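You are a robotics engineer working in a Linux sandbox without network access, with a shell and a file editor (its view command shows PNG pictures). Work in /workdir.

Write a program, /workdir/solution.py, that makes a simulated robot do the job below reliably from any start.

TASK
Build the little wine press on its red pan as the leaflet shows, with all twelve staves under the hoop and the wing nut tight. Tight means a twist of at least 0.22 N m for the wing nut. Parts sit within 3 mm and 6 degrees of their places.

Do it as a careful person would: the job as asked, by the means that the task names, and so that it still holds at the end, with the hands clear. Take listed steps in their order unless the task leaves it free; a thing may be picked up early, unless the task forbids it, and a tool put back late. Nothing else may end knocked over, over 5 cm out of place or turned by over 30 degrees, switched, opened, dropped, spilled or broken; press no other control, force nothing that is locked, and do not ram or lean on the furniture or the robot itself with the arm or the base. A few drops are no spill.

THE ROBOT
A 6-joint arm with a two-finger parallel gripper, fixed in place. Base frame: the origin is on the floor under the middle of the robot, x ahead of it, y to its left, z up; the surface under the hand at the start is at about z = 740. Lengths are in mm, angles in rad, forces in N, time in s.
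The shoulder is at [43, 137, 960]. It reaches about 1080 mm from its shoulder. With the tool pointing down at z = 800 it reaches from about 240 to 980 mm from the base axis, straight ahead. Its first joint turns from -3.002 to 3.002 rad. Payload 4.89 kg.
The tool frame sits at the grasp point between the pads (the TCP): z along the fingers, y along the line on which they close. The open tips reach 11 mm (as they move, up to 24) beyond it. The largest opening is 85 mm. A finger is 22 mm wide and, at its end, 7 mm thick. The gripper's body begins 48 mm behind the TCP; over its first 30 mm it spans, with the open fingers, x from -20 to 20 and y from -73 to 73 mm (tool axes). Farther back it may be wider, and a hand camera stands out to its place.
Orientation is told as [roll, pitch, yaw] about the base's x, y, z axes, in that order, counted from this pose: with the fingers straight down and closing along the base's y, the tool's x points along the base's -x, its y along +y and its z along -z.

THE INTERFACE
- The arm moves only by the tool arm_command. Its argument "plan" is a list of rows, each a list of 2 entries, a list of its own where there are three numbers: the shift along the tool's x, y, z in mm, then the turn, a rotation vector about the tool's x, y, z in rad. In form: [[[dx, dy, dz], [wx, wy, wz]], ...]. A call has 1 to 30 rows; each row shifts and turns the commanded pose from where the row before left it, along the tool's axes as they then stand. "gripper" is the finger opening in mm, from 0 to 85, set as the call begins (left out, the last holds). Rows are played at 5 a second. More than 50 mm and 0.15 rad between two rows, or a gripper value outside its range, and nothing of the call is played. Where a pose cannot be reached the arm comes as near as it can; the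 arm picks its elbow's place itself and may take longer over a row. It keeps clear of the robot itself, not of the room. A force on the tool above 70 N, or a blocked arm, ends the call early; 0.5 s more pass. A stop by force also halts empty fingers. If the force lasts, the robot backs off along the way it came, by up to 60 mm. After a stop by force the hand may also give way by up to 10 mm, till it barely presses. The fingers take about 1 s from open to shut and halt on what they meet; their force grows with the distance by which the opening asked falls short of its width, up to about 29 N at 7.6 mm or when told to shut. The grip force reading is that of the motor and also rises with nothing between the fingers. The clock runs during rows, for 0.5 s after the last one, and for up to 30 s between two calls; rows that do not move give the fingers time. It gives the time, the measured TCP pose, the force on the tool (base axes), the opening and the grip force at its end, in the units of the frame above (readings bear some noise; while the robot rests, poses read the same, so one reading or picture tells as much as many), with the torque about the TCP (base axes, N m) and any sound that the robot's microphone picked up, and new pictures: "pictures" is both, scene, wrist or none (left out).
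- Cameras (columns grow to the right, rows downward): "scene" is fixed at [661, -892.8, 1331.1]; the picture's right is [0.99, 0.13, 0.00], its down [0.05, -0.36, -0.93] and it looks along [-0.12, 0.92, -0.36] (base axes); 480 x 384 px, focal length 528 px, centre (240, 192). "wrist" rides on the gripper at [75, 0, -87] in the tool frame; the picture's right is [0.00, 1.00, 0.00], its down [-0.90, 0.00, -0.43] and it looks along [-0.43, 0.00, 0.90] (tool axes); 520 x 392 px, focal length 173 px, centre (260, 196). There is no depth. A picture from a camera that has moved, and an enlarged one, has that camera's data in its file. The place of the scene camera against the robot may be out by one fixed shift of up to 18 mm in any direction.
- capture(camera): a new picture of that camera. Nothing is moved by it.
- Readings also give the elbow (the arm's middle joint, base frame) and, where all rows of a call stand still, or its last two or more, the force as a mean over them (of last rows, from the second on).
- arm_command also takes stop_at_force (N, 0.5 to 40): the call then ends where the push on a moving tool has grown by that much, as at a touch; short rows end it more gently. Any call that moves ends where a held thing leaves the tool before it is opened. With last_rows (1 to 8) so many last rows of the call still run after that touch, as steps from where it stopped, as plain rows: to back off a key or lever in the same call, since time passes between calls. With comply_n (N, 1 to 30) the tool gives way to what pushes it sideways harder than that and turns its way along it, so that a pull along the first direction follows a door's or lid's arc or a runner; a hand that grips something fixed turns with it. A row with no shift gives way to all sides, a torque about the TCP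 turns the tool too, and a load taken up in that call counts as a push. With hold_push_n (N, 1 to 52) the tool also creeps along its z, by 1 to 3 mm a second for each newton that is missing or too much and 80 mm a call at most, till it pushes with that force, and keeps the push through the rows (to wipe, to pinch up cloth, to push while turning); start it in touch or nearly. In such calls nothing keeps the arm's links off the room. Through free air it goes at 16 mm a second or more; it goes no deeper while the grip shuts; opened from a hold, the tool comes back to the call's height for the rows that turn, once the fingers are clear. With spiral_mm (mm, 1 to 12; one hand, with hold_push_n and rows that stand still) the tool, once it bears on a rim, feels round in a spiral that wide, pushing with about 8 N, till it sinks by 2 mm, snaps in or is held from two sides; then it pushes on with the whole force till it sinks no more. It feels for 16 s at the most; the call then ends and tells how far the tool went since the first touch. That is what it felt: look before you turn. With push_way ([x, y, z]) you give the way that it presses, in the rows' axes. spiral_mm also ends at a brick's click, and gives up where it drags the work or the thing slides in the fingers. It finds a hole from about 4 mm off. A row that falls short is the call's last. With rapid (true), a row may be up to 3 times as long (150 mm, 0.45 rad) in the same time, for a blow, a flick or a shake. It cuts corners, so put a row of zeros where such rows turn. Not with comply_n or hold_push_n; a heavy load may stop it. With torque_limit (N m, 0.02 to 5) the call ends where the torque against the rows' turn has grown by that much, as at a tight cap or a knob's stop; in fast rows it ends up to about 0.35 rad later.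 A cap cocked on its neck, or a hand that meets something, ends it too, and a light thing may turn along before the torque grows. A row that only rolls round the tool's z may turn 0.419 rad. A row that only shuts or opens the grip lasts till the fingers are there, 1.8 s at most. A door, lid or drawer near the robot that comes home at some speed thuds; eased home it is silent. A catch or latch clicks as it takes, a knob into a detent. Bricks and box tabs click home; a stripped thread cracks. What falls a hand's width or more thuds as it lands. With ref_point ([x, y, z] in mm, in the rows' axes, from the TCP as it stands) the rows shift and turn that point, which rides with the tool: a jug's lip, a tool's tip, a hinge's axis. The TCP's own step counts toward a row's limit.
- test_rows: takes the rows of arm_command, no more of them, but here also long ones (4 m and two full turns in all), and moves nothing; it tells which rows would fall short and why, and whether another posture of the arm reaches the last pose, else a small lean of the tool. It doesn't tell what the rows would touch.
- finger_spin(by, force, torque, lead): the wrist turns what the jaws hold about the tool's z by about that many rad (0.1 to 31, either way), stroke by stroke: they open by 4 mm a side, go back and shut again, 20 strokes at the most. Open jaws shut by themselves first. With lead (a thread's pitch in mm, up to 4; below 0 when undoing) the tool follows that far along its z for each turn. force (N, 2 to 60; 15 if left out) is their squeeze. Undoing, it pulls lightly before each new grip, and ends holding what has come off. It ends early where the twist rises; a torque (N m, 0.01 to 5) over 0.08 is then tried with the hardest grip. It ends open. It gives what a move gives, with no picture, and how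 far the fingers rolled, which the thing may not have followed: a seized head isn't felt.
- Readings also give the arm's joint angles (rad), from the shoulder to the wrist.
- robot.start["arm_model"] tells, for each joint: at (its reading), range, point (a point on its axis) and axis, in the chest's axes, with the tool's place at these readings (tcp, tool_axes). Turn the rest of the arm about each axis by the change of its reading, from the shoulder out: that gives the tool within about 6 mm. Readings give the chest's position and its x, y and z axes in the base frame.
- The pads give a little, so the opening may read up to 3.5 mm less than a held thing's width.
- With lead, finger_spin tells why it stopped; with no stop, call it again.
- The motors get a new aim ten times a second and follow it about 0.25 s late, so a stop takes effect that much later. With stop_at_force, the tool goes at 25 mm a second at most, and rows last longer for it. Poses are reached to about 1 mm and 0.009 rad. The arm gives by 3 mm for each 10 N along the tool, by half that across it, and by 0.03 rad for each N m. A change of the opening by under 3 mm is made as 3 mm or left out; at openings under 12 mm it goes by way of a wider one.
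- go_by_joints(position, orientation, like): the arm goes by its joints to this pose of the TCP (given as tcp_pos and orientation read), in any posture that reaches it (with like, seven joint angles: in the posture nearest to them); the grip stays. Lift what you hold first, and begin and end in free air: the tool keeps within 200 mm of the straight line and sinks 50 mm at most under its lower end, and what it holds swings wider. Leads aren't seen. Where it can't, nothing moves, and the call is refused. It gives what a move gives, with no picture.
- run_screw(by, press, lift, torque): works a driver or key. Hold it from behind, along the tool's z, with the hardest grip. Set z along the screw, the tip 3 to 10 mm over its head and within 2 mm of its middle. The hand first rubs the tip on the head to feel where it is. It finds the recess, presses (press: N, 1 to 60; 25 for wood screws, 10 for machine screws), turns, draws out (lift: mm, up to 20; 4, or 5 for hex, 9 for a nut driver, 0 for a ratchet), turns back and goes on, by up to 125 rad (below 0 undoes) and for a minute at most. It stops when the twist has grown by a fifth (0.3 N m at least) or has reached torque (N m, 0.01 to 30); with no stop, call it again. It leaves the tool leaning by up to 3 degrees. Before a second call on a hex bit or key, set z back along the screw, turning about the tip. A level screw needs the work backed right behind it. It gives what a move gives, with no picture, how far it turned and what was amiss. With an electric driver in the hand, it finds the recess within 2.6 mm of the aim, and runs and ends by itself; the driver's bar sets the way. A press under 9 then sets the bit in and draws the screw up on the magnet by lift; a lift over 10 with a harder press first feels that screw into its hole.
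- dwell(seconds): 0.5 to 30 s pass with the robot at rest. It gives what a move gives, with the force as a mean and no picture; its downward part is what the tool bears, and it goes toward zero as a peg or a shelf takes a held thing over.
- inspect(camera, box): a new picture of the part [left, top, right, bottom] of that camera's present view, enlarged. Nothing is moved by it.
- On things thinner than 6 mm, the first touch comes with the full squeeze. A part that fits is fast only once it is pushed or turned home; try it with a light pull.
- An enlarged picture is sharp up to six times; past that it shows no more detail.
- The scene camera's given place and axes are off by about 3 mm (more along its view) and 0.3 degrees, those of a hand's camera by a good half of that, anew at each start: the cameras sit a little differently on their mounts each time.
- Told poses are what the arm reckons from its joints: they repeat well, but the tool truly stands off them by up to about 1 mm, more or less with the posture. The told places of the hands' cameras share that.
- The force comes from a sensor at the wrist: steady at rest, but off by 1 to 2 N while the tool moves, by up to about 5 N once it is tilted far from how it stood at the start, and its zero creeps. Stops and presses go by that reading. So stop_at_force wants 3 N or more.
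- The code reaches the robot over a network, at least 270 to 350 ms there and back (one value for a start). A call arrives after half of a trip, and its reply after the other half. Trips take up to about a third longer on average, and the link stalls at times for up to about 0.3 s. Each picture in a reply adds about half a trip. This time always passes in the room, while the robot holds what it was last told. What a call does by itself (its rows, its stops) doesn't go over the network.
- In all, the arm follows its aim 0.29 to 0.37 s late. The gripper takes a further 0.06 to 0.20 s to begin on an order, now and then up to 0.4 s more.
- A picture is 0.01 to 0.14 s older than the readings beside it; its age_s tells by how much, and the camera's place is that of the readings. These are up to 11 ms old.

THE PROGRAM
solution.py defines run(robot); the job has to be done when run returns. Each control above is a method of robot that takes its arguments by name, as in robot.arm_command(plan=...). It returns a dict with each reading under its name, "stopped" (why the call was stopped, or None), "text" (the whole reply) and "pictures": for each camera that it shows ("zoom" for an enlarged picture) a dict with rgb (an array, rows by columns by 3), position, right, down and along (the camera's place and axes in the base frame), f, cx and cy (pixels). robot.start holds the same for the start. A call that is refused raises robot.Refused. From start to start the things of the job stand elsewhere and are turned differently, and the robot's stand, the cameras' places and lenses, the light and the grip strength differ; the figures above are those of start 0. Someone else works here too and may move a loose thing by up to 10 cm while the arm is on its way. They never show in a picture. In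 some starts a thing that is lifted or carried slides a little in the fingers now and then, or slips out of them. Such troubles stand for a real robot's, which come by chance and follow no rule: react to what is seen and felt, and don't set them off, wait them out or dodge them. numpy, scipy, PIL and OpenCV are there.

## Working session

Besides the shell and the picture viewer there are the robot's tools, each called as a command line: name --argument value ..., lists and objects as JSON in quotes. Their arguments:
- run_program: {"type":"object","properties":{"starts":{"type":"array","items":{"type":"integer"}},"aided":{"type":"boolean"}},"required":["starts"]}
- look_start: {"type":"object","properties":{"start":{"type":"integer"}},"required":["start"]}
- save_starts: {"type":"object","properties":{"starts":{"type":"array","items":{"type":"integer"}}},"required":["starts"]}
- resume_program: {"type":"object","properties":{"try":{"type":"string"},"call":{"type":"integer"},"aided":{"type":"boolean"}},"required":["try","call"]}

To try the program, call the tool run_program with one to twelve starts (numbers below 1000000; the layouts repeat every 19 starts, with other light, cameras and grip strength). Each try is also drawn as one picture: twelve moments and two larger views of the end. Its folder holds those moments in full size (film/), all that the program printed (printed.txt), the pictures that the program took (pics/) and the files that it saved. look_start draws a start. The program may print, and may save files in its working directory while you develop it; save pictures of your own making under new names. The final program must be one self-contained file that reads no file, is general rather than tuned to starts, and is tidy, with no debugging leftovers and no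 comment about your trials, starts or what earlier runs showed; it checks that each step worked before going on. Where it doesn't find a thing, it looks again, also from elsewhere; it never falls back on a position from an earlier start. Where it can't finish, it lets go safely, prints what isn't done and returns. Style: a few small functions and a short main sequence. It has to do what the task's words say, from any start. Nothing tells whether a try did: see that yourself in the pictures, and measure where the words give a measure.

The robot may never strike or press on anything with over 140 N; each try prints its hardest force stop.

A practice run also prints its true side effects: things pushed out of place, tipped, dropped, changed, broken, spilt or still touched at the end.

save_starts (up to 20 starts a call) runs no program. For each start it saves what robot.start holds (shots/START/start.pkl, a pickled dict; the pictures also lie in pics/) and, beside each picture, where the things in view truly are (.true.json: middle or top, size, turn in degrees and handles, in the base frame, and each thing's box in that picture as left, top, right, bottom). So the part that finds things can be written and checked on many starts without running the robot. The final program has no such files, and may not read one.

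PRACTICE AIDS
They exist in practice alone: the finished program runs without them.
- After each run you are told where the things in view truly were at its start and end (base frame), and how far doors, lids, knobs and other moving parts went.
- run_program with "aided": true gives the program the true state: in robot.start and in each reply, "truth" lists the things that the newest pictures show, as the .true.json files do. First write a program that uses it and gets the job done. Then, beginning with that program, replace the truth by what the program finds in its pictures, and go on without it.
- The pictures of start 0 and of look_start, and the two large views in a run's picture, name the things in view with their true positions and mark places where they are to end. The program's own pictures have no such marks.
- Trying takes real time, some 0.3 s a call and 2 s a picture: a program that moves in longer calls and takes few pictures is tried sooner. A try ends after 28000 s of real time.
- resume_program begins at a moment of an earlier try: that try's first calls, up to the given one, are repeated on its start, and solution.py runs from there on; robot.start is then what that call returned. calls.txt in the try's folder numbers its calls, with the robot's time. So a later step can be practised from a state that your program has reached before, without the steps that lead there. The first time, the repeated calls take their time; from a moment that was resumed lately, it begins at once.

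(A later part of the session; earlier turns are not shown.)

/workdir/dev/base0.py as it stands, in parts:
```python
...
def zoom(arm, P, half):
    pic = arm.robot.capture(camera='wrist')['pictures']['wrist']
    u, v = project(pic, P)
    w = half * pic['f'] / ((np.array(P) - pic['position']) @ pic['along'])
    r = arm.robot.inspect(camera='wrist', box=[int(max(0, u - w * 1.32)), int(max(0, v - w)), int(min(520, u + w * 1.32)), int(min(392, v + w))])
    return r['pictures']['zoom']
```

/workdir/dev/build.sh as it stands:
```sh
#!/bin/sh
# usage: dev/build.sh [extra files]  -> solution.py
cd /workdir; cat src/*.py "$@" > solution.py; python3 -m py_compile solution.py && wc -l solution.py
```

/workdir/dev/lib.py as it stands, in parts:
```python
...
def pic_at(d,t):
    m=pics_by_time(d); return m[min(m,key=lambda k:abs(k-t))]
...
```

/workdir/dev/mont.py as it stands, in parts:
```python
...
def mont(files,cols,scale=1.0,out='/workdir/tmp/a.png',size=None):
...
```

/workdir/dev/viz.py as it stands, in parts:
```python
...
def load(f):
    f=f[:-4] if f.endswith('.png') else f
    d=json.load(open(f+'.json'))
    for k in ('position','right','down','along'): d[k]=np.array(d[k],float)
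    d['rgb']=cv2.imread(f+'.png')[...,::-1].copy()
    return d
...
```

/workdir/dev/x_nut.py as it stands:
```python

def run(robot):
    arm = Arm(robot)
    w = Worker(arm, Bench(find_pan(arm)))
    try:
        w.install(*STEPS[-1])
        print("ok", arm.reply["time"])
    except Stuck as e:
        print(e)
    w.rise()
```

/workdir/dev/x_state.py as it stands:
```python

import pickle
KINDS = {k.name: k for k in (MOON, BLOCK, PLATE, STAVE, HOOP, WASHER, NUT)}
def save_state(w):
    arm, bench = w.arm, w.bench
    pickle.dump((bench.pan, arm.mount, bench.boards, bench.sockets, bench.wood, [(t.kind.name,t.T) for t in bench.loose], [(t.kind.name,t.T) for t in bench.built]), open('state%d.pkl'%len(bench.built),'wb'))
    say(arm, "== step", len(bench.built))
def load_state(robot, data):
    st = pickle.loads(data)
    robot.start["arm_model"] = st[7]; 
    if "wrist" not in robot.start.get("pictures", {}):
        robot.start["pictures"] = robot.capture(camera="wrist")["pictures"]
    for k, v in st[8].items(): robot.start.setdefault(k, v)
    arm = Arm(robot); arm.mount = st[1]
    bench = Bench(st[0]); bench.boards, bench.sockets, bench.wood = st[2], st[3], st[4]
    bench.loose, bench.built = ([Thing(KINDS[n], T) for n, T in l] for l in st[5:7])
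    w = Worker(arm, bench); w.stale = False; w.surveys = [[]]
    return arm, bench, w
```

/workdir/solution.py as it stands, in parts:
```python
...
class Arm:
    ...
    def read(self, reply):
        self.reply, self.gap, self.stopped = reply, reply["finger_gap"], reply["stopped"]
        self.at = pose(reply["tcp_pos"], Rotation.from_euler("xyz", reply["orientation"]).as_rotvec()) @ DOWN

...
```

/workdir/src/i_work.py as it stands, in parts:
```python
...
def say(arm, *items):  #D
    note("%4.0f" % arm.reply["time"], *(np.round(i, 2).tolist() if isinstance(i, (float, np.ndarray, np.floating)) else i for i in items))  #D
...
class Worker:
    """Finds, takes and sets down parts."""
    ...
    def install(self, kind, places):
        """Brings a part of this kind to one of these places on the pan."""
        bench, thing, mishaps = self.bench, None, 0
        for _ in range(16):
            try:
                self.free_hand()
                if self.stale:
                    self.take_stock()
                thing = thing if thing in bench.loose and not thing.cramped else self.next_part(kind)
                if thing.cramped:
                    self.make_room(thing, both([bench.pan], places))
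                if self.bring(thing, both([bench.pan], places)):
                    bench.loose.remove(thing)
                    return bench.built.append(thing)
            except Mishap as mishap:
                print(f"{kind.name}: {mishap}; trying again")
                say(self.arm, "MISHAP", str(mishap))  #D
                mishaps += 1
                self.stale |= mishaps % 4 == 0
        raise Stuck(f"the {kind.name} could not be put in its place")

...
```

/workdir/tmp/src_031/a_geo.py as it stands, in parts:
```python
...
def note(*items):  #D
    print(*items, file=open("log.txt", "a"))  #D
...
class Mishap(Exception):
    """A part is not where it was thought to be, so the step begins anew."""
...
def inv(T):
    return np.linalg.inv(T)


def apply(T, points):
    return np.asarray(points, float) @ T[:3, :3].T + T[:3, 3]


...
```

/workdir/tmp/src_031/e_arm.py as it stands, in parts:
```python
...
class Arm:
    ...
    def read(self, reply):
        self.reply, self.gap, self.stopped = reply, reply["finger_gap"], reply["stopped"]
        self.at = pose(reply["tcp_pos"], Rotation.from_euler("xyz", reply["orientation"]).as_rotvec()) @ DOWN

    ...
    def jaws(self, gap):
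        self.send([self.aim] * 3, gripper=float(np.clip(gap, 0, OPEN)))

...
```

```bash
cd /workdir && cat > dev/x_drop.py <<'EOF'

# practice only: lets parts fall on the way, to exercise the recovery
_rng = np.random.default_rng()
_plain = Worker.travel
_dropped = set()
def _travel(self, goal, **options):
    n = len(self.bench.built)
    if not self.load or n in _dropped or n not in DROPS:
        return _plain(self, goal, **options)
    _dropped.add(n)
    arm, follow = self.arm, self.arm.follow
    def cut(poses, **o):
        arm.follow = follow
        k = int(_rng.uniform(0.05, 1.0) * len(poses))
        if k: follow(poses[:k])
        where = apply(arm.at @ self.held, self.load.kind.shape.middle)
        say(arm, "DROP", self.load.kind.name, k, len(poses), where, "in pan", apply(inv(self.bench.pan), where))
        follow(poses[k:k + 3], gripper=min(85.0, arm.gap + 8))
        arm.jaws(0)
        raise Mishap("dropped on purpose")
    arm.follow = cut
    return _plain(self, goal, **options)
Worker.travel = _travel
_stock = Worker.take_stock
def _take_stock(self):
    global _rng
    _stock(self)
    if len(self.surveys) == 1: _rng = np.random.default_rng(int(abs(self.bench.pan[0, 3]) * 1000))
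Worker.take_stock = _take_stock
DROPS = {0, 1, 2, 3, 4, 5, 9, 13, 16, 17, 18, 19}
EOF
python3 - <<'EOF'
p='/workdir/src/i_work.py'; s=open(p).read()
s=s.replace('''                say(self.arm, "MISHAP", str(mishap))  #D
''','''                say(self.arm, "MISHAP", str(mishap))  #D
                dump_state(self)  #D
''')
open(p,'w').write(s)
p='/workdir/dev/x_state.py'; s=open(p).read()
s+='''def dump_state(w):
    arm, bench = w.arm, w.bench
    pickle.dump((bench.pan, arm.mount, bench.boards, bench.sockets, bench.wood, [(t.kind.name,t.T) for t in bench.loose], [(t.kind.name,t.T) for t in bench.built]), open('state%d.pkl'%(10000+round(arm.reply["time"])),'wb'))
print = lambda *a: note("PRINT", *a) if "trying again" in str(a[0]) else __import__("builtins").print(*a)
'''
open(p,'w').write(s)
EOF
dev/build.sh dev/x_state.py dev/x_drop.py
```

```text
1433 solution.py
```

run_program --starts '[114,115,119,120,123,125]'

```text
start 114: the program crashed; ended at 2 s after 2 calls; force stops 0; side effects: none; picture: runs/033_start114/film.png
truly, at the start (base frame, mm): press pan middle [513.0, 454.0, 810.0], turned 129.0 degrees; oak stave middle [276.0, 797.0, 792.0], turned -49.0 degrees; oak stave middle [319.0, 748.0, 792.0], turned -49.0 degrees; oak stave middle [362.0, 699.0, 792.0], turned -49.0 degrees; oak stave middle [404.0, 650.0, 792.0], turned -49.0 degrees; oak stave middle [227.0, 754.0, 792.0], turned -49.0 degrees; oak stave middle [270.0, 705.0, 792.0], turned -49.0 degrees; oak stave middle [313.0, 656.0, 792.0], turned -49.0 degrees; oak stave middle [356.0, 607.0, 792.0], turned -49.0 degrees; oak stave middle [178.0, 711.0, 792.0], turned -49.0 degrees; oak stave middle [221.0, 662.0, 792.0], turned -49.0 degrees; oak stave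 middle [264.0, 613.0, 792.0], turned -49.0 degrees; oak stave middle [307.0, 564.0, 792.0], turned -49.0 degrees; half-moon board middle [545.0, 165.0, 766.0], turned -41.0 degrees; pale block middle [202.0, 599.0, 759.0], turned -171.0 degrees; half-moon board middle [679.0, 32.0, 766.0], turned 125.0 degrees
truly, at the end (base frame, mm): press pan middle [513.0, 454.0, 810.0], turned 129.0 degrees; oak stave middle [276.0, 797.0, 792.0], turned -49.0 degrees; oak stave middle [319.0, 748.0, 792.0], turned -49.0 degrees; oak stave middle [362.0, 699.0, 792.0], turned -49.0 degrees; oak stave middle [404.0, 650.0, 792.0], turned -49.0 degrees; oak stave middle [227.0, 754.0, 792.0], turned -49.0 degrees; oak stave middle [270.0, 705.0, 792.0], turned -49.0 degrees; oak stave middle [313.0, 656.0, 792.0], turned -49.0 degrees; oak stave middle [356.0, 607.0, 792.0], turned -49.0 degrees; oak stave middle [178.0, 711.0, 792.0], turned -49.0 degrees; oak stave middle [221.0, 662.0, 792.0], turned -49.0 degrees; oak stave middle [264.0, 613.0, 792.0], turned -49.0 degrees; oak stave middle [307.0, 564.0, 792.0], turned -49.0 degrees; half-moon board middle [545.0, 165.0, 766.0], turned -41.0 degrees; pale block middle [202.0, 599.0, 759.0], turned -171.0 degrees; half-moon board middle [679.0, 32.0, 766.0], turned 125.0 degrees
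Traceback (most recent call last):
  File "solution.py", line 1370, in run
    worker = Worker(arm, Bench(find_pan(arm)))
                               ~~~~~~~~^^^^^
  File "solution.py", line 752, in find_pan
    pan = spot_pan(arm)
  File "solution.py", line 740, in spot_pan
    note("pan?", T[:3, 3].round(), round(share, 2))  #D
    ~~~~^^^^^^^^^^^^^^^^^^^^^^^^^^^^^^^^^^^^^^^^^^^
  File "solution.py", line 20, in note
    print(*items, file=open("log.txt", "a"))  #D
    ~~~~~^^^^^^^^^^^^^^^^^^^^^^^^^^^^^^^^^^^
TypeError: <lambda>() got an unexpected keyword argument 'file'

start 115: the program crashed; ended at 1 s after 2 calls; force stops 0; side effects: none; picture: runs/033_start115/film.png
truly, at the start (base frame, mm): press pan middle [388.0, -541.0, 810.0], turned 143.0 degrees; oak stave middle [766.0, -368.0, 792.0], turned -138.0 degrees; oak stave middle [718.0, -412.0, 792.0], turned -138.0 degrees; oak stave middle [670.0, -455.0, 792.0], turned -138.0 degrees; oak stave middle [622.0, -499.0, 792.0], turned -138.0 degrees; oak stave middle [722.0, -320.0, 792.0], turned -138.0 degrees; oak stave middle [674.0, -364.0, 792.0], turned -138.0 degrees; oak stave middle [626.0, -407.0, 792.0], turned -138.0 degrees; oak stave middle [578.0, -451.0, 792.0], turned -138.0 degrees; oak stave middle [679.0, -272.0, 792.0], turned -138.0 degrees; oak stave middle [630.0, -316.0, 792.0], turned -138.0 degrees; oak stave middle [582.0, -359.0, 792.0], turned -138.0 degrees; oak stave middle [534.0, -403.0, 792.0], turned -138.0 degrees; half-moon board middle [151.0, -678.0, 766.0], turned -129.0 degrees; pale block middle [624.0, -190.0, 759.0], turned -19.0 degrees; half-moon board middle [70.0, -780.0, 766.0], turned -129.0 degrees
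truly, at the end (base frame, mm): press pan middle [388.0, -541.0, 810.0], turned 143.0 degrees; oak stave middle [766.0, -368.0, 792.0], turned -138.0 degrees; oak stave middle [718.0, -412.0, 792.0], turned -138.0 degrees; oak stave middle [670.0, -455.0, 792.0], turned -138.0 degrees; oak stave middle [622.0, -499.0, 792.0], turned -138.0 degrees; oak stave middle [722.0, -320.0, 792.0], turned -138.0 degrees; oak stave middle [674.0, -364.0, 792.0], turned -138.0 degrees; oak stave middle [626.0, -407.0, 792.0], turned -138.0 degrees; oak stave middle [578.0, -451.0, 792.0], turned -138.0 degrees; oak stave middle [679.0, -272.0, 792.0], turned -138.0 degrees; oak stave middle [630.0, -316.0, 792.0], turned -138.0 degrees; oak stave middle [582.0, -359.0, 792.0], turned -138.0 degrees; oak stave middle [534.0, -403.0, 792.0], turned -138.0 degrees; half-moon board middle [151.0, -678.0, 766.0], turned -129.0 degrees; pale block middle [624.0, -190.0, 759.0], turned -19.0 degrees; half-moon board middle [70.0, -780.0, 766.0], turned -129.0 degrees
Traceback (most recent call last):
  File "solution.py", line 1370, in run
    worker = Worker(arm, Bench(find_pan(arm)))
                               ~~~~~~~~^^^^^
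  File "solution.py", line 752, in find_pan
    pan = spot_pan(arm)
  File "solution.py", line 740, in spot_pan
    note("pan?", T[:3, 3].round(), round(share, 2))  #D
    ~~~~^^^^^^^^^^^^^^^^^^^^^^^^^^^^^^^^^^^^^^^^^^^
  File "solution.py", line 20, in note
    print(*items, file=open("log.txt", "a"))  #D
    ~~~~~^^^^^^^^^^^^^^^^^^^^^^^^^^^^^^^^^^^
TypeError: <lambda>() got an unexpected keyword argument 'file'

start 119: the program crashed; ended at 1 s after 2 calls; force stops 0; side effects: none; picture: runs/033_start119/film.png
truly, at the start (base frame, mm): press pan middle [541.0, 371.0, 810.0], turned -67.0 degrees; oak stave middle [363.0, 745.0, 792.0], turned -46.0 degrees; oak stave middle [408.0, 698.0, 792.0], turned -46.0 degrees; oak stave middle [453.0, 652.0, 792.0], turned -46.0 degrees; oak stave middle [498.0, 605.0, 792.0], turned -46.0 degrees; oak stave middle [316.0, 700.0, 792.0], turned -46.0 degrees; oak stave middle [361.0, 653.0, 792.0], turned -46.0 degrees; oak stave middle [407.0, 606.0, 792.0], turned -46.0 degrees; oak stave middle [452.0, 560.0, 792.0], turned -46.0 degrees; oak stave middle [270.0, 655.0, 792.0], turned -46.0 degrees; oak stave middle [315.0, 608.0, 792.0], turned -46.0 degrees; oak stave middle [360.0, 561.0, 792.0], turned -46.0 degrees; oak stave middle [405.0, 515.0, 792.0], turned -46.0 degrees; half-moon board middle [651.0, 144.0, 766.0], turned -45.0 degrees; pale block middle [148.0, 583.0, 759.0], turned 8.0 degrees; half-moon board middle [755.0, -37.0, 764.0], turned 97.0 degrees
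truly, at the end (base frame, mm): press pan middle [541.0, 371.0, 810.0], turned -67.0 degrees; oak stave middle [363.0, 745.0, 792.0], turned -46.0 degrees; oak stave middle [408.0, 698.0, 792.0], turned -46.0 degrees; oak stave middle [453.0, 652.0, 792.0], turned -46.0 degrees; oak stave middle [498.0, 605.0, 792.0], turned -46.0 degrees; oak stave middle [316.0, 700.0, 792.0], turned -46.0 degrees; oak stave middle [361.0, 653.0, 792.0], turned -46.0 degrees; oak stave middle [407.0, 606.0, 792.0], turned -46.0 degrees; oak stave middle [452.0, 560.0, 792.0], turned -46.0 degrees; oak stave middle [270.0, 655.0, 792.0], turned -46.0 degrees; oak stave middle [315.0, 608.0, 792.0], turned -46.0 degrees; oak stave middle [360.0, 561.0, 792.0], turned -46.0 degrees; oak stave middle [405.0, 515.0, 792.0], turned -46.0 degrees; half-moon board middle [651.0, 144.0, 766.0], turned -45.0 degrees; pale block middle [148.0, 583.0, 759.0], turned 8.0 degrees; half-moon board middle [755.0, -37.0, 764.0], turned 97.0 degrees
Traceback (most recent call last):
  File "solution.py", line 1370, in run
    worker = Worker(arm, Bench(find_pan(arm)))
                               ~~~~~~~~^^^^^
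  File "solution.py", line 752, in find_pan
    pan = spot_pan(arm)
  File "solution.py", line 740, in spot_pan
    note("pan?", T[:3, 3].round(), round(share, 2))  #D
    ~~~~^^^^^^^^^^^^^^^^^^^^^^^^^^^^^^^^^^^^^^^^^^^
  File "solution.py", line 20, in note
    print(*items, file=open("log.txt", "a"))  #D
    ~~~~~^^^^^^^^^^^^^^^^^^^^^^^^^^^^^^^^^^^
TypeError: <lambda>() got an unexpected keyword argument 'file'

start 120: the program crashed; ended at 2 s after 2 calls; force stops 0; side effects: none; picture: runs/033_start120/film.png
truly, at the start (base frame, mm): press pan middle [625.0, -182.0, 810.0], turned -97.0 degrees; oak stave middle [753.0, 217.0, 792.0], turned -93.0 degrees; oak stave middle [750.0, 152.0, 792.0], turned -93.0 degrees; oak stave middle [747.0, 87.0, 792.0], turned -93.0 degrees; oak stave middle [744.0, 22.0, 792.0], turned -93.0 degrees; oak stave middle [689.0, 220.0, 792.0], turned -93.0 degrees; oak stave middle [685.0, 155.0, 792.0], turned -93.0 degrees; oak stave middle [682.0, 90.0, 792.0], turned -93.0 degrees; oak stave middle [679.0, 25.0, 792.0], turned -93.0 degrees; oak stave middle [624.0, 223.0, 792.0], turned -93.0 degrees; oak stave middle [621.0, 158.0, 792.0], turned -93.0 degrees; oak stave middle [617.0, 93.0, 792.0], turned -93.0 degrees; oak stave middle [614.0, 28.0, 792.0], turned -93.0 degrees; half-moon board middle [520.0, -425.0, 766.0], turned -92.0 degrees; pale block middle [604.0, 282.0, 749.0], turned -72.0 degrees; half-moon board middle [472.0, -595.0, 766.0], turned -111.0 degrees
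truly, at the end (base frame, mm): press pan middle [625.0, -182.0, 810.0], turned -97.0 degrees; oak stave middle [753.0, 217.0, 792.0], turned -93.0 degrees; oak stave middle [750.0, 152.0, 792.0], turned -93.0 degrees; oak stave middle [747.0, 87.0, 792.0], turned -93.0 degrees; oak stave middle [744.0, 22.0, 792.0], turned -93.0 degrees; oak stave middle [689.0, 220.0, 792.0], turned -93.0 degrees; oak stave middle [685.0, 155.0, 792.0], turned -93.0 degrees; oak stave middle [682.0, 90.0, 792.0], turned -93.0 degrees; oak stave middle [679.0, 25.0, 792.0], turned -93.0 degrees; oak stave middle [624.0, 223.0, 792.0], turned -93.0 degrees; oak stave middle [621.0, 158.0, 792.0], turned -93.0 degrees; oak stave middle [617.0, 93.0, 792.0], turned -93.0 degrees; oak stave middle [614.0, 28.0, 792.0], turned -93.0 degrees; half-moon board middle [520.0, -425.0, 766.0], turned -92.0 degrees; pale block middle [604.0, 282.0, 749.0], turned -72.0 degrees; half-moon board middle [472.0, -595.0, 766.0], turned -111.0 degrees
Traceback (most recent call last):
  File "solution.py", line 1370, in run
    worker = Worker(arm, Bench(find_pan(arm)))
                               ~~~~~~~~^^^^^
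  File "solution.py", line 752, in find_pan
    pan = spot_pan(arm)
  File "solution.py", line 740, in spot_pan
    note("pan?", T[:3, 3].round(), round(share, 2))  #D
    ~~~~^^^^^^^^^^^^^^^^^^^^^^^^^^^^^^^^^^^^^^^^^^^
  File "solution.py", line 20, in note
    print(*items, file=open("log.txt", "a"))  #D
    ~~~~~^^^^^^^^^^^^^^^^^^^^^^^^^^^^^^^^^^^
TypeError: <lambda>() got an unexpected keyword argument 'file'

start 123: the program crashed; ended at 2 s after 2 calls; force stops 0; side effects: none; picture: runs/033_start123/film.png
truly, at the start (base frame, mm): press pan middle [595.0, -16.0, 810.0], turned -76.0 degrees; oak stave middle [728.0, 390.0, 792.0], turned -86.0 degrees; oak stave middle [733.0, 326.0, 792.0], turned -86.0 degrees; oak stave middle [738.0, 261.0, 792.0], turned -86.0 degrees; oak stave middle [743.0, 196.0, 792.0], turned -86.0 degrees; oak stave middle [663.0, 385.0, 792.0], turned -86.0 degrees; oak stave middle [668.0, 321.0, 792.0], turned -86.0 degrees; oak stave middle [673.0, 256.0, 792.0], turned -86.0 degrees; oak stave middle [678.0, 191.0, 792.0], turned -86.0 degrees; oak stave middle [598.0, 381.0, 792.0], turned -86.0 degrees; oak stave middle [603.0, 316.0, 792.0], turned -86.0 degrees; oak stave middle [608.0, 251.0, 792.0], turned -86.0 degrees; oak stave middle [613.0, 186.0, 792.0], turned -86.0 degrees; half-moon board middle [465.0, -296.0, 766.0], turned 11.0 degrees; pale block middle [500.0, 438.0, 749.0], turned -98.0 degrees; half-moon board middle [491.0, -454.0, 766.0], turned 153.0 degrees
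truly, at the end (base frame, mm): press pan middle [595.0, -16.0, 810.0], turned -76.0 degrees; oak stave middle [728.0, 390.0, 792.0], turned -86.0 degrees; oak stave middle [733.0, 326.0, 792.0], turned -86.0 degrees; oak stave middle [738.0, 261.0, 792.0], turned -86.0 degrees; oak stave middle [743.0, 196.0, 792.0], turned -86.0 degrees; oak stave middle [663.0, 385.0, 792.0], turned -86.0 degrees; oak stave middle [668.0, 321.0, 792.0], turned -86.0 degrees; oak stave middle [673.0, 256.0, 792.0], turned -86.0 degrees; oak stave middle [678.0, 191.0, 792.0], turned -86.0 degrees; oak stave middle [598.0, 381.0, 792.0], turned -86.0 degrees; oak stave middle [603.0, 316.0, 792.0], turned -86.0 degrees; oak stave middle [608.0, 251.0, 792.0], turned -86.0 degrees; oak stave middle [613.0, 186.0, 792.0], turned -86.0 degrees; half-moon board middle [465.0, -296.0, 766.0], turned 11.0 degrees; pale block middle [500.0, 438.0, 749.0], turned -98.0 degrees; half-moon board middle [491.0, -454.0, 766.0], turned 153.0 degrees
Traceback (most recent call last):
  File "solution.py", line 1370, in run
    worker = Worker(arm, Bench(find_pan(arm)))
                               ~~~~~~~~^^^^^
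  File "solution.py", line 752, in find_pan
    pan = spot_pan(arm)
  File "solution.py", line 740, in spot_pan
    note("pan?", T[:3, 3].round(), round(share, 2))  #D
    ~~~~^^^^^^^^^^^^^^^^^^^^^^^^^^^^^^^^^^^^^^^^^^^
  File "solution.py", line 20, in note
    print(*items, file=open("log.txt", "a"))  #D
    ~~~~~^^^^^^^^^^^^^^^^^^^^^^^^^^^^^^^^^^^
TypeError: <lambda>() got an unexpected keyword argument 'file'

start 125: the program crashed; ended at 2 s after 2 calls; force stops 0; side effects: none; picture: runs/033_start125/film.png
truly, at the start (base frame, mm): press pan middle [469.0, -487.0, 810.0], turned -125.0 degrees; oak stave middle [818.0, -266.0, 792.0], turned -134.0 degrees; oak stave middle [773.0, -313.0, 792.0], turned -134.0 degrees; oak stave middle [728.0, -359.0, 792.0], turned -134.0 degrees; oak stave middle [682.0, -406.0, 792.0], turned -134.0 degrees; oak stave middle [771.0, -221.0, 792.0], turned -134.0 degrees; oak stave middle [726.0, -267.0, 792.0], turned -134.0 degrees; oak stave middle [681.0, -314.0, 792.0], turned -134.0 degrees; oak stave middle [636.0, -361.0, 792.0], turned -134.0 degrees; oak stave middle [725.0, -176.0, 792.0], turned -134.0 degrees; oak stave middle [679.0, -222.0, 792.0], turned -134.0 degrees; oak stave middle [634.0, -269.0, 792.0], turned -134.0 degrees; oak stave middle [589.0, -316.0, 792.0], turned -134.0 degrees; half-moon board middle [222.0, -632.0, 766.0], turned 111.0 degrees; pale block middle [600.0, -237.0, 759.0], turned -73.0 degrees; half-moon board middle [72.0, -672.0, 766.0], turned -166.0 degrees
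truly, at the end (base frame, mm): press pan middle [469.0, -487.0, 810.0], turned -125.0 degrees; oak stave middle [818.0, -266.0, 792.0], turned -134.0 degrees; oak stave middle [773.0, -313.0, 792.0], turned -134.0 degrees; oak stave middle [728.0, -359.0, 792.0], turned -134.0 degrees; oak stave middle [682.0, -406.0, 792.0], turned -134.0 degrees; oak stave middle [771.0, -221.0, 792.0], turned -134.0 degrees; oak stave middle [726.0, -267.0, 792.0], turned -134.0 degrees; oak stave middle [681.0, -314.0, 792.0], turned -134.0 degrees; oak stave middle [636.0, -361.0, 792.0], turned -134.0 degrees; oak stave middle [725.0, -176.0, 792.0], turned -134.0 degrees; oak stave middle [679.0, -222.0, 792.0], turned -134.0 degrees; oak stave middle [634.0, -269.0, 792.0], turned -134.0 degrees; oak stave middle [589.0, -316.0, 792.0], turned -134.0 degrees; half-moon board middle [222.0, -632.0, 766.0], turned 111.0 degrees; pale block middle [600.0, -237.0, 759.0], turned -73.0 degrees; half-moon board middle [72.0, -672.0, 766.0], turned -166.0 degrees
Traceback (most recent call last):
  File "solution.py", line 1370, in run
    worker = Worker(arm, Bench(find_pan(arm)))
                               ~~~~~~~~^^^^^
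  File "solution.py", line 752, in find_pan
    pan = spot_pan(arm)
  File "solution.py", line 740, in spot_pan
    note("pan?", T[:3, 3].round(), round(share, 2))  #D
    ~~~~^^^^^^^^^^^^^^^^^^^^^^^^^^^^^^^^^^^^^^^^^^^
  File "solution.py", line 20, in note
    print(*items, file=open("log.txt", "a"))  #D
    ~~~~~^^^^^^^^^^^^^^^^^^^^^^^^^^^^^^^^^^^
TypeError: <lambda>() got an unexpected keyword argument 'file'
```

```bash
cd /workdir && sed -i '$d' dev/x_state.py && cat >> dev/x_state.py <<'EOF'
import builtins
def print(*a, **k):
    if k or "trying again" not in str(a[0]): builtins.print(*a, **k)
EOF
cat > dev/smoke.py <<'EOF'
"replays the pictures of a run against solution.py with an ideal arm; usage: smoke.py [max calls]"
import sys,glob,pickle,os,runpy,numpy as np; sys.path.insert(0,'/workdir/dev'); import viz
from scipy.spatial.transform import Rotation as R
os.makedirs('/workdir/tmp/smoke',exist_ok=True); os.chdir('/workdir/tmp/smoke'); [os.remove(f) for f in glob.glob('*')]
D=np.diag([-1.,1,-1]); LIMIT=int(sys.argv[1]) if len(sys.argv)>1 else 70
class Done(BaseException): pass
class Robot:
    class Refused(Exception): pass
    def __init__(s):
        s.start=pickle.load(open('/workdir/shots/3/start.pkl','rb')); s.n=0; s.gap=85.
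        s.p=np.array(s.start['tcp_pos'],float); s.R=R.from_euler('xyz',s.start['orientation']).as_matrix()@D
        s.fs=sorted(glob.glob('/workdir/runs/031_start117/pics/*zoom.png'),key=lambda f:int(f.split('/')[-1].split('_')[0]))
    def reply(s,**k):
        s.n+=1
        if s.n>LIMIT: raise Done
        return dict(time=s.n,tcp_pos=s.p.tolist(),orientation=R.from_matrix(s.R@D).as_euler('xyz').tolist(),finger_gap=s.gap,stopped=None,ft_force=[0,0,0],moment=[0,0,0],**k)
    def arm_command(s,plan,gripper=None,**k):
        assert 1<=len(plan)<=30
        for d,w in plan: s.p=s.p+s.R@d; s.R=s.R@R.from_rotvec(w).as_matrix()
        if gripper is not None: s.gap=gripper or s.gap-10
        return s.reply()
    def inspect(s,camera,box): return s.reply(pictures={'zoom':viz.load(s.fs.pop(0))})
try: runpy.run_path('/workdir/solution.py')['run'](Robot())
except Done: pass
print('smoke ok'); os.system('tail -n 8 log.txt 2>/dev/null | cut -c1-120')
EOF
dev/build.sh dev/x_state.py dev/x_drop.py && time python3 dev/smoke.py 62
```

```text
1435 solution.py
  37 plan True 0.69 width 72 tilts [10, 10]
  39 last 0.81 [-0.1, -0.1, 0.0, 0.0, -0.0, -0.1]
  43 grip 72.0 [0.0, -0.0, -0.0, -0.0, -0.0, -0.0]
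  45 DROP half-moon board 24 31 [560.85, 411.57, 917.65] in pan [27.46, 61.0, 179.16]
  47 MISHAP dropped on purpose
  53 seen half-moon board 0.0 [1.1, 0.7, 12.5, 0.0, 0.0, 0.0]
  61 candidates []
  61 candidates [(0.78, 0.51, [555.0, 455.0, 788.0])]
smoke ok
real	1m29.616s
user	1m30.816s
sys	0m0.650s
```

run_program --starts '[114,115,119,120,123,125]'

```text
start 114: the program ran to its end; ended at 588 s after 211 calls; force stops 0; side effects: none; picture: runs/034_start114/film.png
truly, at the start (base frame, mm): press pan middle [513.0, 454.0, 810.0], turned 129.0 degrees; oak stave middle [276.0, 797.0, 792.0], turned -49.0 degrees; oak stave middle [319.0, 748.0, 792.0], turned -49.0 degrees; oak stave middle [362.0, 699.0, 792.0], turned -49.0 degrees; oak stave middle [404.0, 650.0, 792.0], turned -49.0 degrees; oak stave middle [227.0, 754.0, 792.0], turned -49.0 degrees; oak stave middle [270.0, 705.0, 792.0], turned -49.0 degrees; oak stave middle [313.0, 656.0, 792.0], turned -49.0 degrees; oak stave middle [356.0, 607.0, 792.0], turned -49.0 degrees; oak stave middle [178.0, 711.0, 792.0], turned -49.0 degrees; oak stave middle [221.0, 662.0, 792.0], turned -49.0 degrees; oak stave middle [264.0, 613.0, 792.0], turned -49.0 degrees; oak stave middle [307.0, 564.0, 792.0], turned -49.0 degrees; half-moon board middle [545.0, 165.0, 766.0], turned -41.0 degrees; pale block middle [202.0, 599.0, 759.0], turned -171.0 degrees; half-moon board middle [679.0, 32.0, 766.0], turned 125.0 degrees
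truly, at the end (base frame, mm): press pan middle [513.0, 454.0, 810.0], turned 129.0 degrees; oak stave middle [276.0, 797.0, 792.0], turned -49.0 degrees; oak stave middle [319.0, 748.0, 792.0], turned -49.0 degrees; oak stave middle [362.0, 699.0, 792.0], turned -49.0 degrees; oak stave middle [404.0, 650.0, 792.0], turned -49.0 degrees; oak stave middle [227.0, 754.0, 792.0], turned -49.0 degrees; oak stave middle [270.0, 705.0, 792.0], turned -49.0 degrees; oak stave middle [313.0, 656.0, 792.0], turned -49.0 degrees; oak stave middle [356.0, 607.0, 792.0], turned -49.0 degrees; oak stave middle [178.0, 711.0, 792.0], turned -49.0 degrees; oak stave middle [221.0, 662.0, 792.0], turned -49.0 degrees; oak stave middle [264.0, 613.0, 792.0], turned -49.0 degrees; oak stave middle [307.0, 564.0, 792.0], turned -49.0 degrees; half-moon board middle [481.0, 429.0, 791.0], turned 129.0 degrees; pale block middle [202.0, 599.0, 759.0], turned -171.0 degrees; half-moon board middle [557.0, 387.0, 808.0], turned -82.0 degrees
Stopped: the half-moon board could not be put in its place. Not done: half-moon board, pale block, pale block, red plate, oak stave, oak stave, oak stave, oak stave, oak stave, oak stave, oak stave, oak stave, oak stave, oak stave, oak stave, oak stave, hoop, brass washer, wing nut, tightening the wing nut.

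start 115: the program ran to its end; ended at 1882 s after 572 calls; force stops 0; side effects: none; picture: runs/034_start115/film.png
truly, at the start (base frame, mm): press pan middle [388.0, -541.0, 810.0], turned 143.0 degrees; oak stave middle [766.0, -368.0, 792.0], turned -138.0 degrees; oak stave middle [718.0, -412.0, 792.0], turned -138.0 degrees; oak stave middle [670.0, -455.0, 792.0], turned -138.0 degrees; oak stave middle [622.0, -499.0, 792.0], turned -138.0 degrees; oak stave middle [722.0, -320.0, 792.0], turned -138.0 degrees; oak stave middle [674.0, -364.0, 792.0], turned -138.0 degrees; oak stave middle [626.0, -407.0, 792.0], turned -138.0 degrees; oak stave middle [578.0, -451.0, 792.0], turned -138.0 degrees; oak stave middle [679.0, -272.0, 792.0], turned -138.0 degrees; oak stave middle [630.0, -316.0, 792.0], turned -138.0 degrees; oak stave middle [582.0, -359.0, 792.0], turned -138.0 degrees; oak stave middle [534.0, -403.0, 792.0], turned -138.0 degrees; half-moon board middle [151.0, -678.0, 766.0], turned -129.0 degrees; pale block middle [624.0, -190.0, 759.0], turned -19.0 degrees; half-moon board middle [70.0, -780.0, 766.0], turned -129.0 degrees
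truly, at the end (base frame, mm): press pan middle [388.0, -541.0, 810.0], turned 143.0 degrees; oak stave middle [766.0, -368.0, 792.0], turned -138.0 degrees; oak stave middle [718.0, -412.0, 792.0], turned -138.0 degrees; oak stave middle [670.0, -455.0, 792.0], turned -138.0 degrees; oak stave middle [622.0, -499.0, 792.0], turned -138.0 degrees; oak stave middle [722.0, -320.0, 792.0], turned -138.0 degrees; oak stave middle [674.0, -364.0, 792.0], turned -138.0 degrees; oak stave middle [626.0, -407.0, 792.0], turned -138.0 degrees; oak stave middle [578.0, -451.0, 792.0], turned -138.0 degrees; oak stave middle [679.0, -272.0, 792.0], turned -138.0 degrees; oak stave middle [630.0, -316.0, 792.0], turned -138.0 degrees; oak stave middle [582.0, -359.0, 792.0], turned -138.0 degrees; oak stave middle [534.0, -403.0, 792.0], turned -138.0 degrees; half-moon board middle [363.0, -573.0, 791.0], turned 143.0 degrees; pale block middle [624.0, -190.0, 759.0], turned -19.0 degrees; half-moon board middle [317.0, -577.0, 806.0], turned -26.0 degrees
Stopped: the half-moon board could not be put in its place. Not done: half-moon board, pale block, pale block, red plate, oak stave, oak stave, oak stave, oak stave, oak stave, oak stave, oak stave, oak stave, oak stave, oak stave, oak stave, oak stave, hoop, brass washer, wing nut, tightening the wing nut.

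start 119: the program ran to its end; ended at 3819 s after 1345 calls; force stops 0; side effects: none; picture: runs/034_start119/film.png
truly, at the start (base frame, mm): press pan middle [541.0, 371.0, 810.0], turned -67.0 degrees; oak stave middle [363.0, 745.0, 792.0], turned -46.0 degrees; oak stave middle [408.0, 698.0, 792.0], turned -46.0 degrees; oak stave middle [453.0, 652.0, 792.0], turned -46.0 degrees; oak stave middle [498.0, 605.0, 792.0], turned -46.0 degrees; oak stave middle [316.0, 700.0, 792.0], turned -46.0 degrees; oak stave middle [361.0, 653.0, 792.0], turned -46.0 degrees; oak stave middle [407.0, 606.0, 792.0], turned -46.0 degrees; oak stave middle [452.0, 560.0, 792.0], turned -46.0 degrees; oak stave middle [270.0, 655.0, 792.0], turned -46.0 degrees; oak stave middle [315.0, 608.0, 792.0], turned -46.0 degrees; oak stave middle [360.0, 561.0, 792.0], turned -46.0 degrees; oak stave middle [405.0, 515.0, 792.0], turned -46.0 degrees; half-moon board middle [651.0, 144.0, 766.0], turned -45.0 degrees; pale block middle [148.0, 583.0, 759.0], turned 8.0 degrees; half-moon board middle [755.0, -37.0, 764.0], turned 97.0 degrees
truly, at the end (base frame, mm): press pan middle [541.0, 371.0, 810.0], turned -67.0 degrees; oak stave middle [519.0, 329.0, 817.0], turned 143.0 degrees; oak stave middle [548.0, 317.0, 817.0], turned 173.0 degrees; oak stave middle [563.0, 438.0, 818.0], turned 173.0 degrees; oak stave middle [615.0, 370.0, 817.0], turned 82.0 degrees; oak stave middle [500.0, 354.0, 817.0], turned -67.0 degrees; oak stave middle [508.0, 414.0, 817.0], turned 53.0 degrees; oak stave middle [588.0, 425.0, 818.0], turned 143.0 degrees; oak stave middle [603.0, 341.0, 817.0], turned 53.0 degrees; oak stave middle [496.0, 385.0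, 817.0], turned -98.0 degrees; oak stave middle [531.0, 433.0, 817.0], turned -157.0 degrees; oak stave middle [610.0, 400.0, 818.0], turned -67.0 degrees; oak stave middle [576.0, 324.0, 818.0], turned 23.0 degrees; half-moon board middle [530.0, 367.0, 791.0], turned 113.0 degrees; pale block middle [545.0, 402.0, 812.0], turned -68.0 degrees; pressure plate middle [556.0, 378.0, 831.0], turned 10.0 degrees
Stopped: the hoop could not be put in its place. Not done: hoop, brass washer, wing nut, tightening the wing nut.

start 120: the program ran to its end; ended at 458 s after 180 calls; force stops 0; side effects: none; picture: runs/034_start120/film.png
truly, at the start (base frame, mm): press pan middle [625.0, -182.0, 810.0], turned -97.0 degrees; oak stave middle [753.0, 217.0, 792.0], turned -93.0 degrees; oak stave middle [750.0, 152.0, 792.0], turned -93.0 degrees; oak stave middle [747.0, 87.0, 792.0], turned -93.0 degrees; oak stave middle [744.0, 22.0, 792.0], turned -93.0 degrees; oak stave middle [689.0, 220.0, 792.0], turned -93.0 degrees; oak stave middle [685.0, 155.0, 792.0], turned -93.0 degrees; oak stave middle [682.0, 90.0, 792.0], turned -93.0 degrees; oak stave middle [679.0, 25.0, 792.0], turned -93.0 degrees; oak stave middle [624.0, 223.0, 792.0], turned -93.0 degrees; oak stave middle [621.0, 158.0, 792.0], turned -93.0 degrees; oak stave middle [617.0, 93.0, 792.0], turned -93.0 degrees; oak stave middle [614.0, 28.0, 792.0], turned -93.0 degrees; half-moon board middle [520.0, -425.0, 766.0], turned -92.0 degrees; pale block middle [604.0, 282.0, 749.0], turned -72.0 degrees; half-moon board middle [472.0, -595.0, 766.0], turned -111.0 degrees
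truly, at the end (base frame, mm): press pan middle [625.0, -182.0, 810.0], turned -97.0 degrees; oak stave middle [753.0, 217.0, 792.0], turned -93.0 degrees; oak stave middle [750.0, 152.0, 792.0], turned -93.0 degrees; oak stave middle [747.0, 87.0, 792.0], turned -93.0 degrees; oak stave middle [744.0, 22.0, 792.0], turned -93.0 degrees; oak stave middle [689.0, 220.0, 792.0], turned -93.0 degrees; oak stave middle [685.0, 155.0, 792.0], turned -93.0 degrees; oak stave middle [682.0, 90.0, 792.0], turned -93.0 degrees; oak stave middle [679.0, 25.0, 792.0], turned -93.0 degrees; oak stave middle [624.0, 223.0, 792.0], turned -93.0 degrees; oak stave middle [621.0, 158.0, 792.0], turned -93.0 degrees; oak stave middle [617.0, 93.0, 792.0], turned -93.0 degrees; oak stave middle [614.0, 28.0, 792.0], turned -93.0 degrees; half-moon board middle [711.0, -344.0, 759.0], turned 173.0 degrees; pale block middle [604.0, 282.0, 749.0], turned -72.0 degrees; half-moon board middle [666.0, -187.0, 791.0], turned -97.0 degrees
Stopped: the half-moon board could not be put in its place. Not done: half-moon board, pale block, pale block, red plate, oak stave, oak stave, oak stave, oak stave, oak stave, oak stave, oak stave, oak stave, oak stave, oak stave, oak stave, oak stave, hoop, brass washer, wing nut, tightening the wing nut.

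start 123: the program ran to its end; ended at 491 s after 181 calls; force stops 0; side effects: none; picture: runs/034_start123/film.png
truly, at the start (base frame, mm): press pan middle [595.0, -16.0, 810.0], turned -76.0 degrees; oak stave middle [728.0, 390.0, 792.0], turned -86.0 degrees; oak stave middle [733.0, 326.0, 792.0], turned -86.0 degrees; oak stave middle [738.0, 261.0, 792.0], turned -86.0 degrees; oak stave middle [743.0, 196.0, 792.0], turned -86.0 degrees; oak stave middle [663.0, 385.0, 792.0], turned -86.0 degrees; oak stave middle [668.0, 321.0, 792.0], turned -86.0 degrees; oak stave middle [673.0, 256.0, 792.0], turned -86.0 degrees; oak stave middle [678.0, 191.0, 792.0], turned -86.0 degrees; oak stave middle [598.0, 381.0, 792.0], turned -86.0 degrees; oak stave middle [603.0, 316.0, 792.0], turned -86.0 degrees; oak stave middle [608.0, 251.0, 792.0], turned -86.0 degrees; oak stave middle [613.0, 186.0, 792.0], turned -86.0 degrees; half-moon board middle [465.0, -296.0, 766.0], turned 11.0 degrees; pale block middle [500.0, 438.0, 749.0], turned -98.0 degrees; half-moon board middle [491.0, -454.0, 766.0], turned 153.0 degrees
truly, at the end (base frame, mm): press pan middle [595.0, -16.0, 810.0], turned -76.0 degrees; oak stave middle [728.0, 390.0, 792.0], turned -86.0 degrees; oak stave middle [733.0, 326.0, 792.0], turned -86.0 degrees; oak stave middle [738.0, 261.0, 792.0], turned -86.0 degrees; oak stave middle [743.0, 196.0, 792.0], turned -86.0 degrees; oak stave middle [663.0, 385.0, 792.0], turned -86.0 degrees; oak stave middle [668.0, 321.0, 792.0], turned -86.0 degrees; oak stave middle [673.0, 256.0, 792.0], turned -86.0 degrees; oak stave middle [678.0, 191.0, 792.0], turned -86.0 degrees; oak stave middle [598.0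, 381.0, 792.0], turned -86.0 degrees; oak stave middle [603.0, 316.0, 792.0], turned -86.0 degrees; oak stave middle [608.0, 251.0, 792.0], turned -86.0 degrees; oak stave middle [613.0, 186.0, 792.0], turned -86.0 degrees; half-moon board middle [601.0, -62.0, 807.0], turned -67.0 degrees; pale block middle [500.0, 438.0, 749.0], turned -98.0 degrees; half-moon board middle [635.0, -7.0, 791.0], turned -76.0 degrees
Stopped: the half-moon board could not be put in its place. Not done: half-moon board, pale block, pale block, red plate, oak stave, oak stave, oak stave, oak stave, oak stave, oak stave, oak stave, oak stave, oak stave, oak stave, oak stave, oak stave, hoop, brass washer, wing nut, tightening the wing nut.

start 125: the program ran to its end; ended at 614 s after 224 calls; force stops 0; side effects: none; picture: runs/034_start125/film.png
truly, at the start (base frame, mm): press pan middle [469.0, -487.0, 810.0], turned -125.0 degrees; oak stave middle [818.0, -266.0, 792.0], turned -134.0 degrees; oak stave middle [773.0, -313.0, 792.0], turned -134.0 degrees; oak stave middle [728.0, -359.0, 792.0], turned -134.0 degrees; oak stave middle [682.0, -406.0, 792.0], turned -134.0 degrees; oak stave middle [771.0, -221.0, 792.0], turned -134.0 degrees; oak stave middle [726.0, -267.0, 792.0], turned -134.0 degrees; oak stave middle [681.0, -314.0, 792.0], turned -134.0 degrees; oak stave middle [636.0, -361.0, 792.0], turned -134.0 degrees; oak stave middle [725.0, -176.0, 792.0], turned -134.0 degrees; oak stave middle [679.0, -222.0, 792.0], turned -134.0 degrees; oak stave middle [634.0, -269.0, 792.0], turned -134.0 degrees; oak stave middle [589.0, -316.0, 792.0], turned -134.0 degrees; half-moon board middle [222.0, -632.0, 766.0], turned 111.0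 degrees; pale block middle [600.0, -237.0, 759.0], turned -73.0 degrees; half-moon board middle [72.0, -672.0, 766.0], turned -166.0 degrees
truly, at the end (base frame, mm): press pan middle [469.0, -487.0, 810.0], turned -125.0 degrees; oak stave middle [818.0, -266.0, 792.0], turned -134.0 degrees; oak stave middle [773.0, -313.0, 792.0], turned -134.0 degrees; oak stave middle [728.0, -359.0, 792.0], turned -134.0 degrees; oak stave middle [682.0, -406.0, 792.0], turned -134.0 degrees; oak stave middle [771.0, -221.0, 792.0], turned -134.0 degrees; oak stave middle [726.0, -267.0, 792.0], turned -134.0 degrees; oak stave middle [681.0, -314.0, 792.0], turned -134.0 degrees; oak stave middle [636.0, -361.0, 792.0], turned -134.0 degrees; oak stave middle [725.0, -176.0, 792.0], turned -134.0 degrees; oak stave middle [679.0, -222.0, 792.0], turned -134.0 degrees; oak stave middle [634.0, -269.0, 792.0], turned -134.0 degrees; oak stave middle [589.0, -316.0, 792.0], turned -134.0 degrees; half-moon board middle [504.0, -511.0, 791.0], turned -126.0 degrees; pale block middle [600.0, -237.0, 759.0], turned -73.0 degrees; half-moon board middle [356.0, -553.0, 757.0], turned 83.0 degrees
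Stopped: the half-moon board could not be put in its place. Not done: half-moon board, pale block, pale block, red plate, oak stave, oak stave, oak stave, oak stave, oak stave, oak stave, oak stave, oak stave, oak stave, oak stave, oak stave, oak stave, hoop, brass washer, wing nut, tightening the wing nut.
```

```bash
cd /workdir; for s in 114 115 120 123 125; do echo "== $s"; grep -A6 "DROP" runs/034_start$s/log.txt | grep -v "^--" | cut -c1-150 | tail -9;  done; echo == 119; grep "DROP\|MISHAP\|== step" runs/034_start119/log.txt | cut -c1-110 | awk '{k=$2 $3 $4 $5; if (k==p) n++; else {if(n)print "   x" n+1; n=0; print}; p=k}' | head -70
cat > dev/last.py <<'EOF'
"last.py RUN... : the last wide look after the last drop"
exec(open('/workdir/dev/lib.py').read())
fs=[]
for r in sys.argv[1:]:
    d=glob.glob('/workdir/runs/'+r+'*')[0]; L=open(d+'/log.txt').read().splitlines()
    i=max(k for k,l in enumerate(L) if 'DROP' in l or 'slipped' in l); t=next(float(l.split()[0]) for l in L[i:] if 'candidates' in l)
    fs.append(pic_at(d,t))
mont(fs,3,0.85)
EOF
python3 dev/last.py 034_start114 034_start115 034_start120 034_start123 034_start125 034_start119
```

```text
== 114
 189 plan True 1.2 width 72 tilts [5, 5]
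 194 last 0.8 [-0.1, -0.3, -0.7, 0.0, -0.0, 0.1]
 253 DROP half-moon board 21 27 [551.11, 380.56, 920.69] in pan [-81.43, 1.82, 181.51]
 257 MISHAP dropped on purpose
 266 seen half-moon board 0.27 [4.6, 2.9, -0.4, -0.4, 0.7, 2.3]
 280 candidates []
 280 candidates [(0.64, 0.52, [558.0, 386.0, 788.0]), (0.63, 0.51, [557.0, 386.0, 805.0]), (0.63, 0.51, [557.0, 386.0, 806.0])]
 313 seen half-moon board 0.73 [0.0, -0.0, 0.1, -0.0, -0.0, 0.1]
 313 MISHAP the fingers find no room round it
== 115
 157 plan True 0.62 width 72 tilts [10, 10]
 161 last 0.87 [0.0, -0.1, -0.0, 0.0, -0.0, -0.1]
 207 DROP half-moon board 13 16 [357.56, -561.13, 916.2] in pan [12.27, 19.14, 177.26]
 211 MISHAP dropped on purpose
 226 seen half-moon board 0.26 [0.2, 4.3, 0.3, -0.1, -0.1, 0.5]
 240 candidates [(0.4, 0.27, [284.0, -708.0, 755.0])]
 249 seen half-moon board 0.17 [-0.2, 1.6, -2.5, -0.0, -0.2, -0.6]
 249 candidates [(0.41, 0.13, [285.0, -707.0, 756.0]), (0.4, 0.12, [284.0, -708.0, 755.0])]
 282 seen half-moon board 0.18 [0.0, 2.0, -2.5, -0.3, 0.3, -0.4]
== 120
 121 DROP half-moon board 6 12 [593.08, -305.82, 859.88] in pan [126.69, -31.73, 120.9]
 125 MISHAP dropped on purpose
 133 seen half-moon board 0.2 [0.7, -4.2, 0.6, -1.0, 0.2, -0.8]
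 146 candidates [(0.77, 0.67, [711.0, -344.0, 757.0])]
 155 seen half-moon board 0.83 [0.1, 0.4, -0.8, -0.1, 0.1, 0.1]
 155 MISHAP the fingers find no room round it
 160 seen half-moon board 0.75 [-0.1, -0.1, 0.4, -0.1, -0.3, -0.2]
== 123
 127 DROP half-moon board 18 24 [598.94, -68.04, 915.2] in pan [51.35, -24.09, 175.84]
 132 MISHAP dropped on purpose
 140 seen half-moon board 0.21 [0.0, -4.7, 0.2, -0.1, -0.3, -0.6]
 154 candidates []
 154 candidates [(0.61, 0.4, [602.0, -62.0, 789.0]), (0.61, 0.4, [602.0, -62.0, 789.0]), (0.58, 0.37, [602.0, -62.0, 807.0])]
 187 seen half-moon board 0.69 [-0.1, -0.0, 0.2, 0.1, -0.1, 0.0]
 187 MISHAP the fingers find no room round it
== 125
 162 plan True 0.63 width 72 tilts [10, 10]
 167 last 0.88 [0.3, -0.5, -0.0, -0.0, 0.0, 0.1]
 216 DROP half-moon board 20 32 [319.77, -550.34, 866.29] in pan [138.36, -99.75, 127.62]
 220 MISHAP dropped on purpose
 236 seen half-moon board 0.17 [2.0, -3.5, 0.1, 0.4, 0.9, 2.8]
 252 candidates []
 252 candidates [(0.64, 0.56, [355.0, -553.0, 755.0]), (0.64, 0.56, [355.0, -553.0, 755.0])]
 286 seen half-moon board 0.67 [-0.0, 1.8, -1.3, 0.4, -0.1, -0.2]
 286 MISHAP the fingers find no room round it
== 119
  41 == step 0
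 124 DROP half-moon board 7 11 [601.57, 312.3, 916.39] in pan [78.04, 17.4, 176.51]
 128 MISHAP dropped on purpose
 210 == step 1
 228 MISHAP the part slipped out of the fingers
 288 == step 2
 311 DROP pale block 3 13 [305.97, 499.69, 858.89] in pan [-208.54, -183.52, 118.98]
 315 MISHAP dropped on purpose
 372 == step 3
 389 DROP pale block 1 18 [148.11, 583.82, 814.3] in pan [-346.86, -296.94, 74.38]
 393 MISHAP dropped on purpose
 456 == step 4
 466 MISHAP it is no longer there
 508 DROP red plate 3 15 [857.1, 239.93, 814.8] in pan [243.04, 225.51, 74.92]
 512 MISHAP dropped on purpose
 567 == step 5
 587 DROP oak stave 9 17 [498.61, 412.27, 905.19] in pan [-53.82, -39.25, 165.3]
 590 MISHAP dropped on purpose
 666 == step 6
 705 == step 7
 741 == step 8
 772 == step 9
 797 DROP oak stave 16 25 [529.5, 487.48, 898.09] in pan [-111.38, 18.16, 158.2]
 801 MISHAP dropped on purpose
 901 == step 10
 950 == step 11
 990 == step 12
1012 MISHAP the part slipped out of the fingers
1024 MISHAP it is no longer there
1116 == step 13
1135 DROP oak stave 1 13 [407.88, 698.82, 847.09] in pan [-353.22, -12.92, 107.19]
1138 MISHAP dropped on purpose
1194 MISHAP it is not near where it was
   x4
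1662 == step 14
1694 == step 15
1823 == step 16
1884 MISHAP it is not near where it was
   x2
2078 MISHAP the fingers find no room round it
   x2
2238 MISHAP it is not near where it was
2316 MISHAP the fingers find no room round it
   x7
2630 DROP oak stave 21 24 [322.36, 616.66, 849.7] in pan [-310.23, -123.45, 109.8]
2634 MISHAP dropped on purpose
2735 == step 17
2756 DROP hoop 9 12 [595.55, 360.59, 909.47] in pan [31.14, 30.39, 169.58]
2760 MISHAP dropped on purpose
2781 MISHAP it is not near where it was
2873 MISHAP the arm did not get there (None)
   x2
2966 MISHAP it is not near where it was
   x4
3375 MISHAP the arm did not get there (None)
   x4
3480 MISHAP it is not near where it was
```

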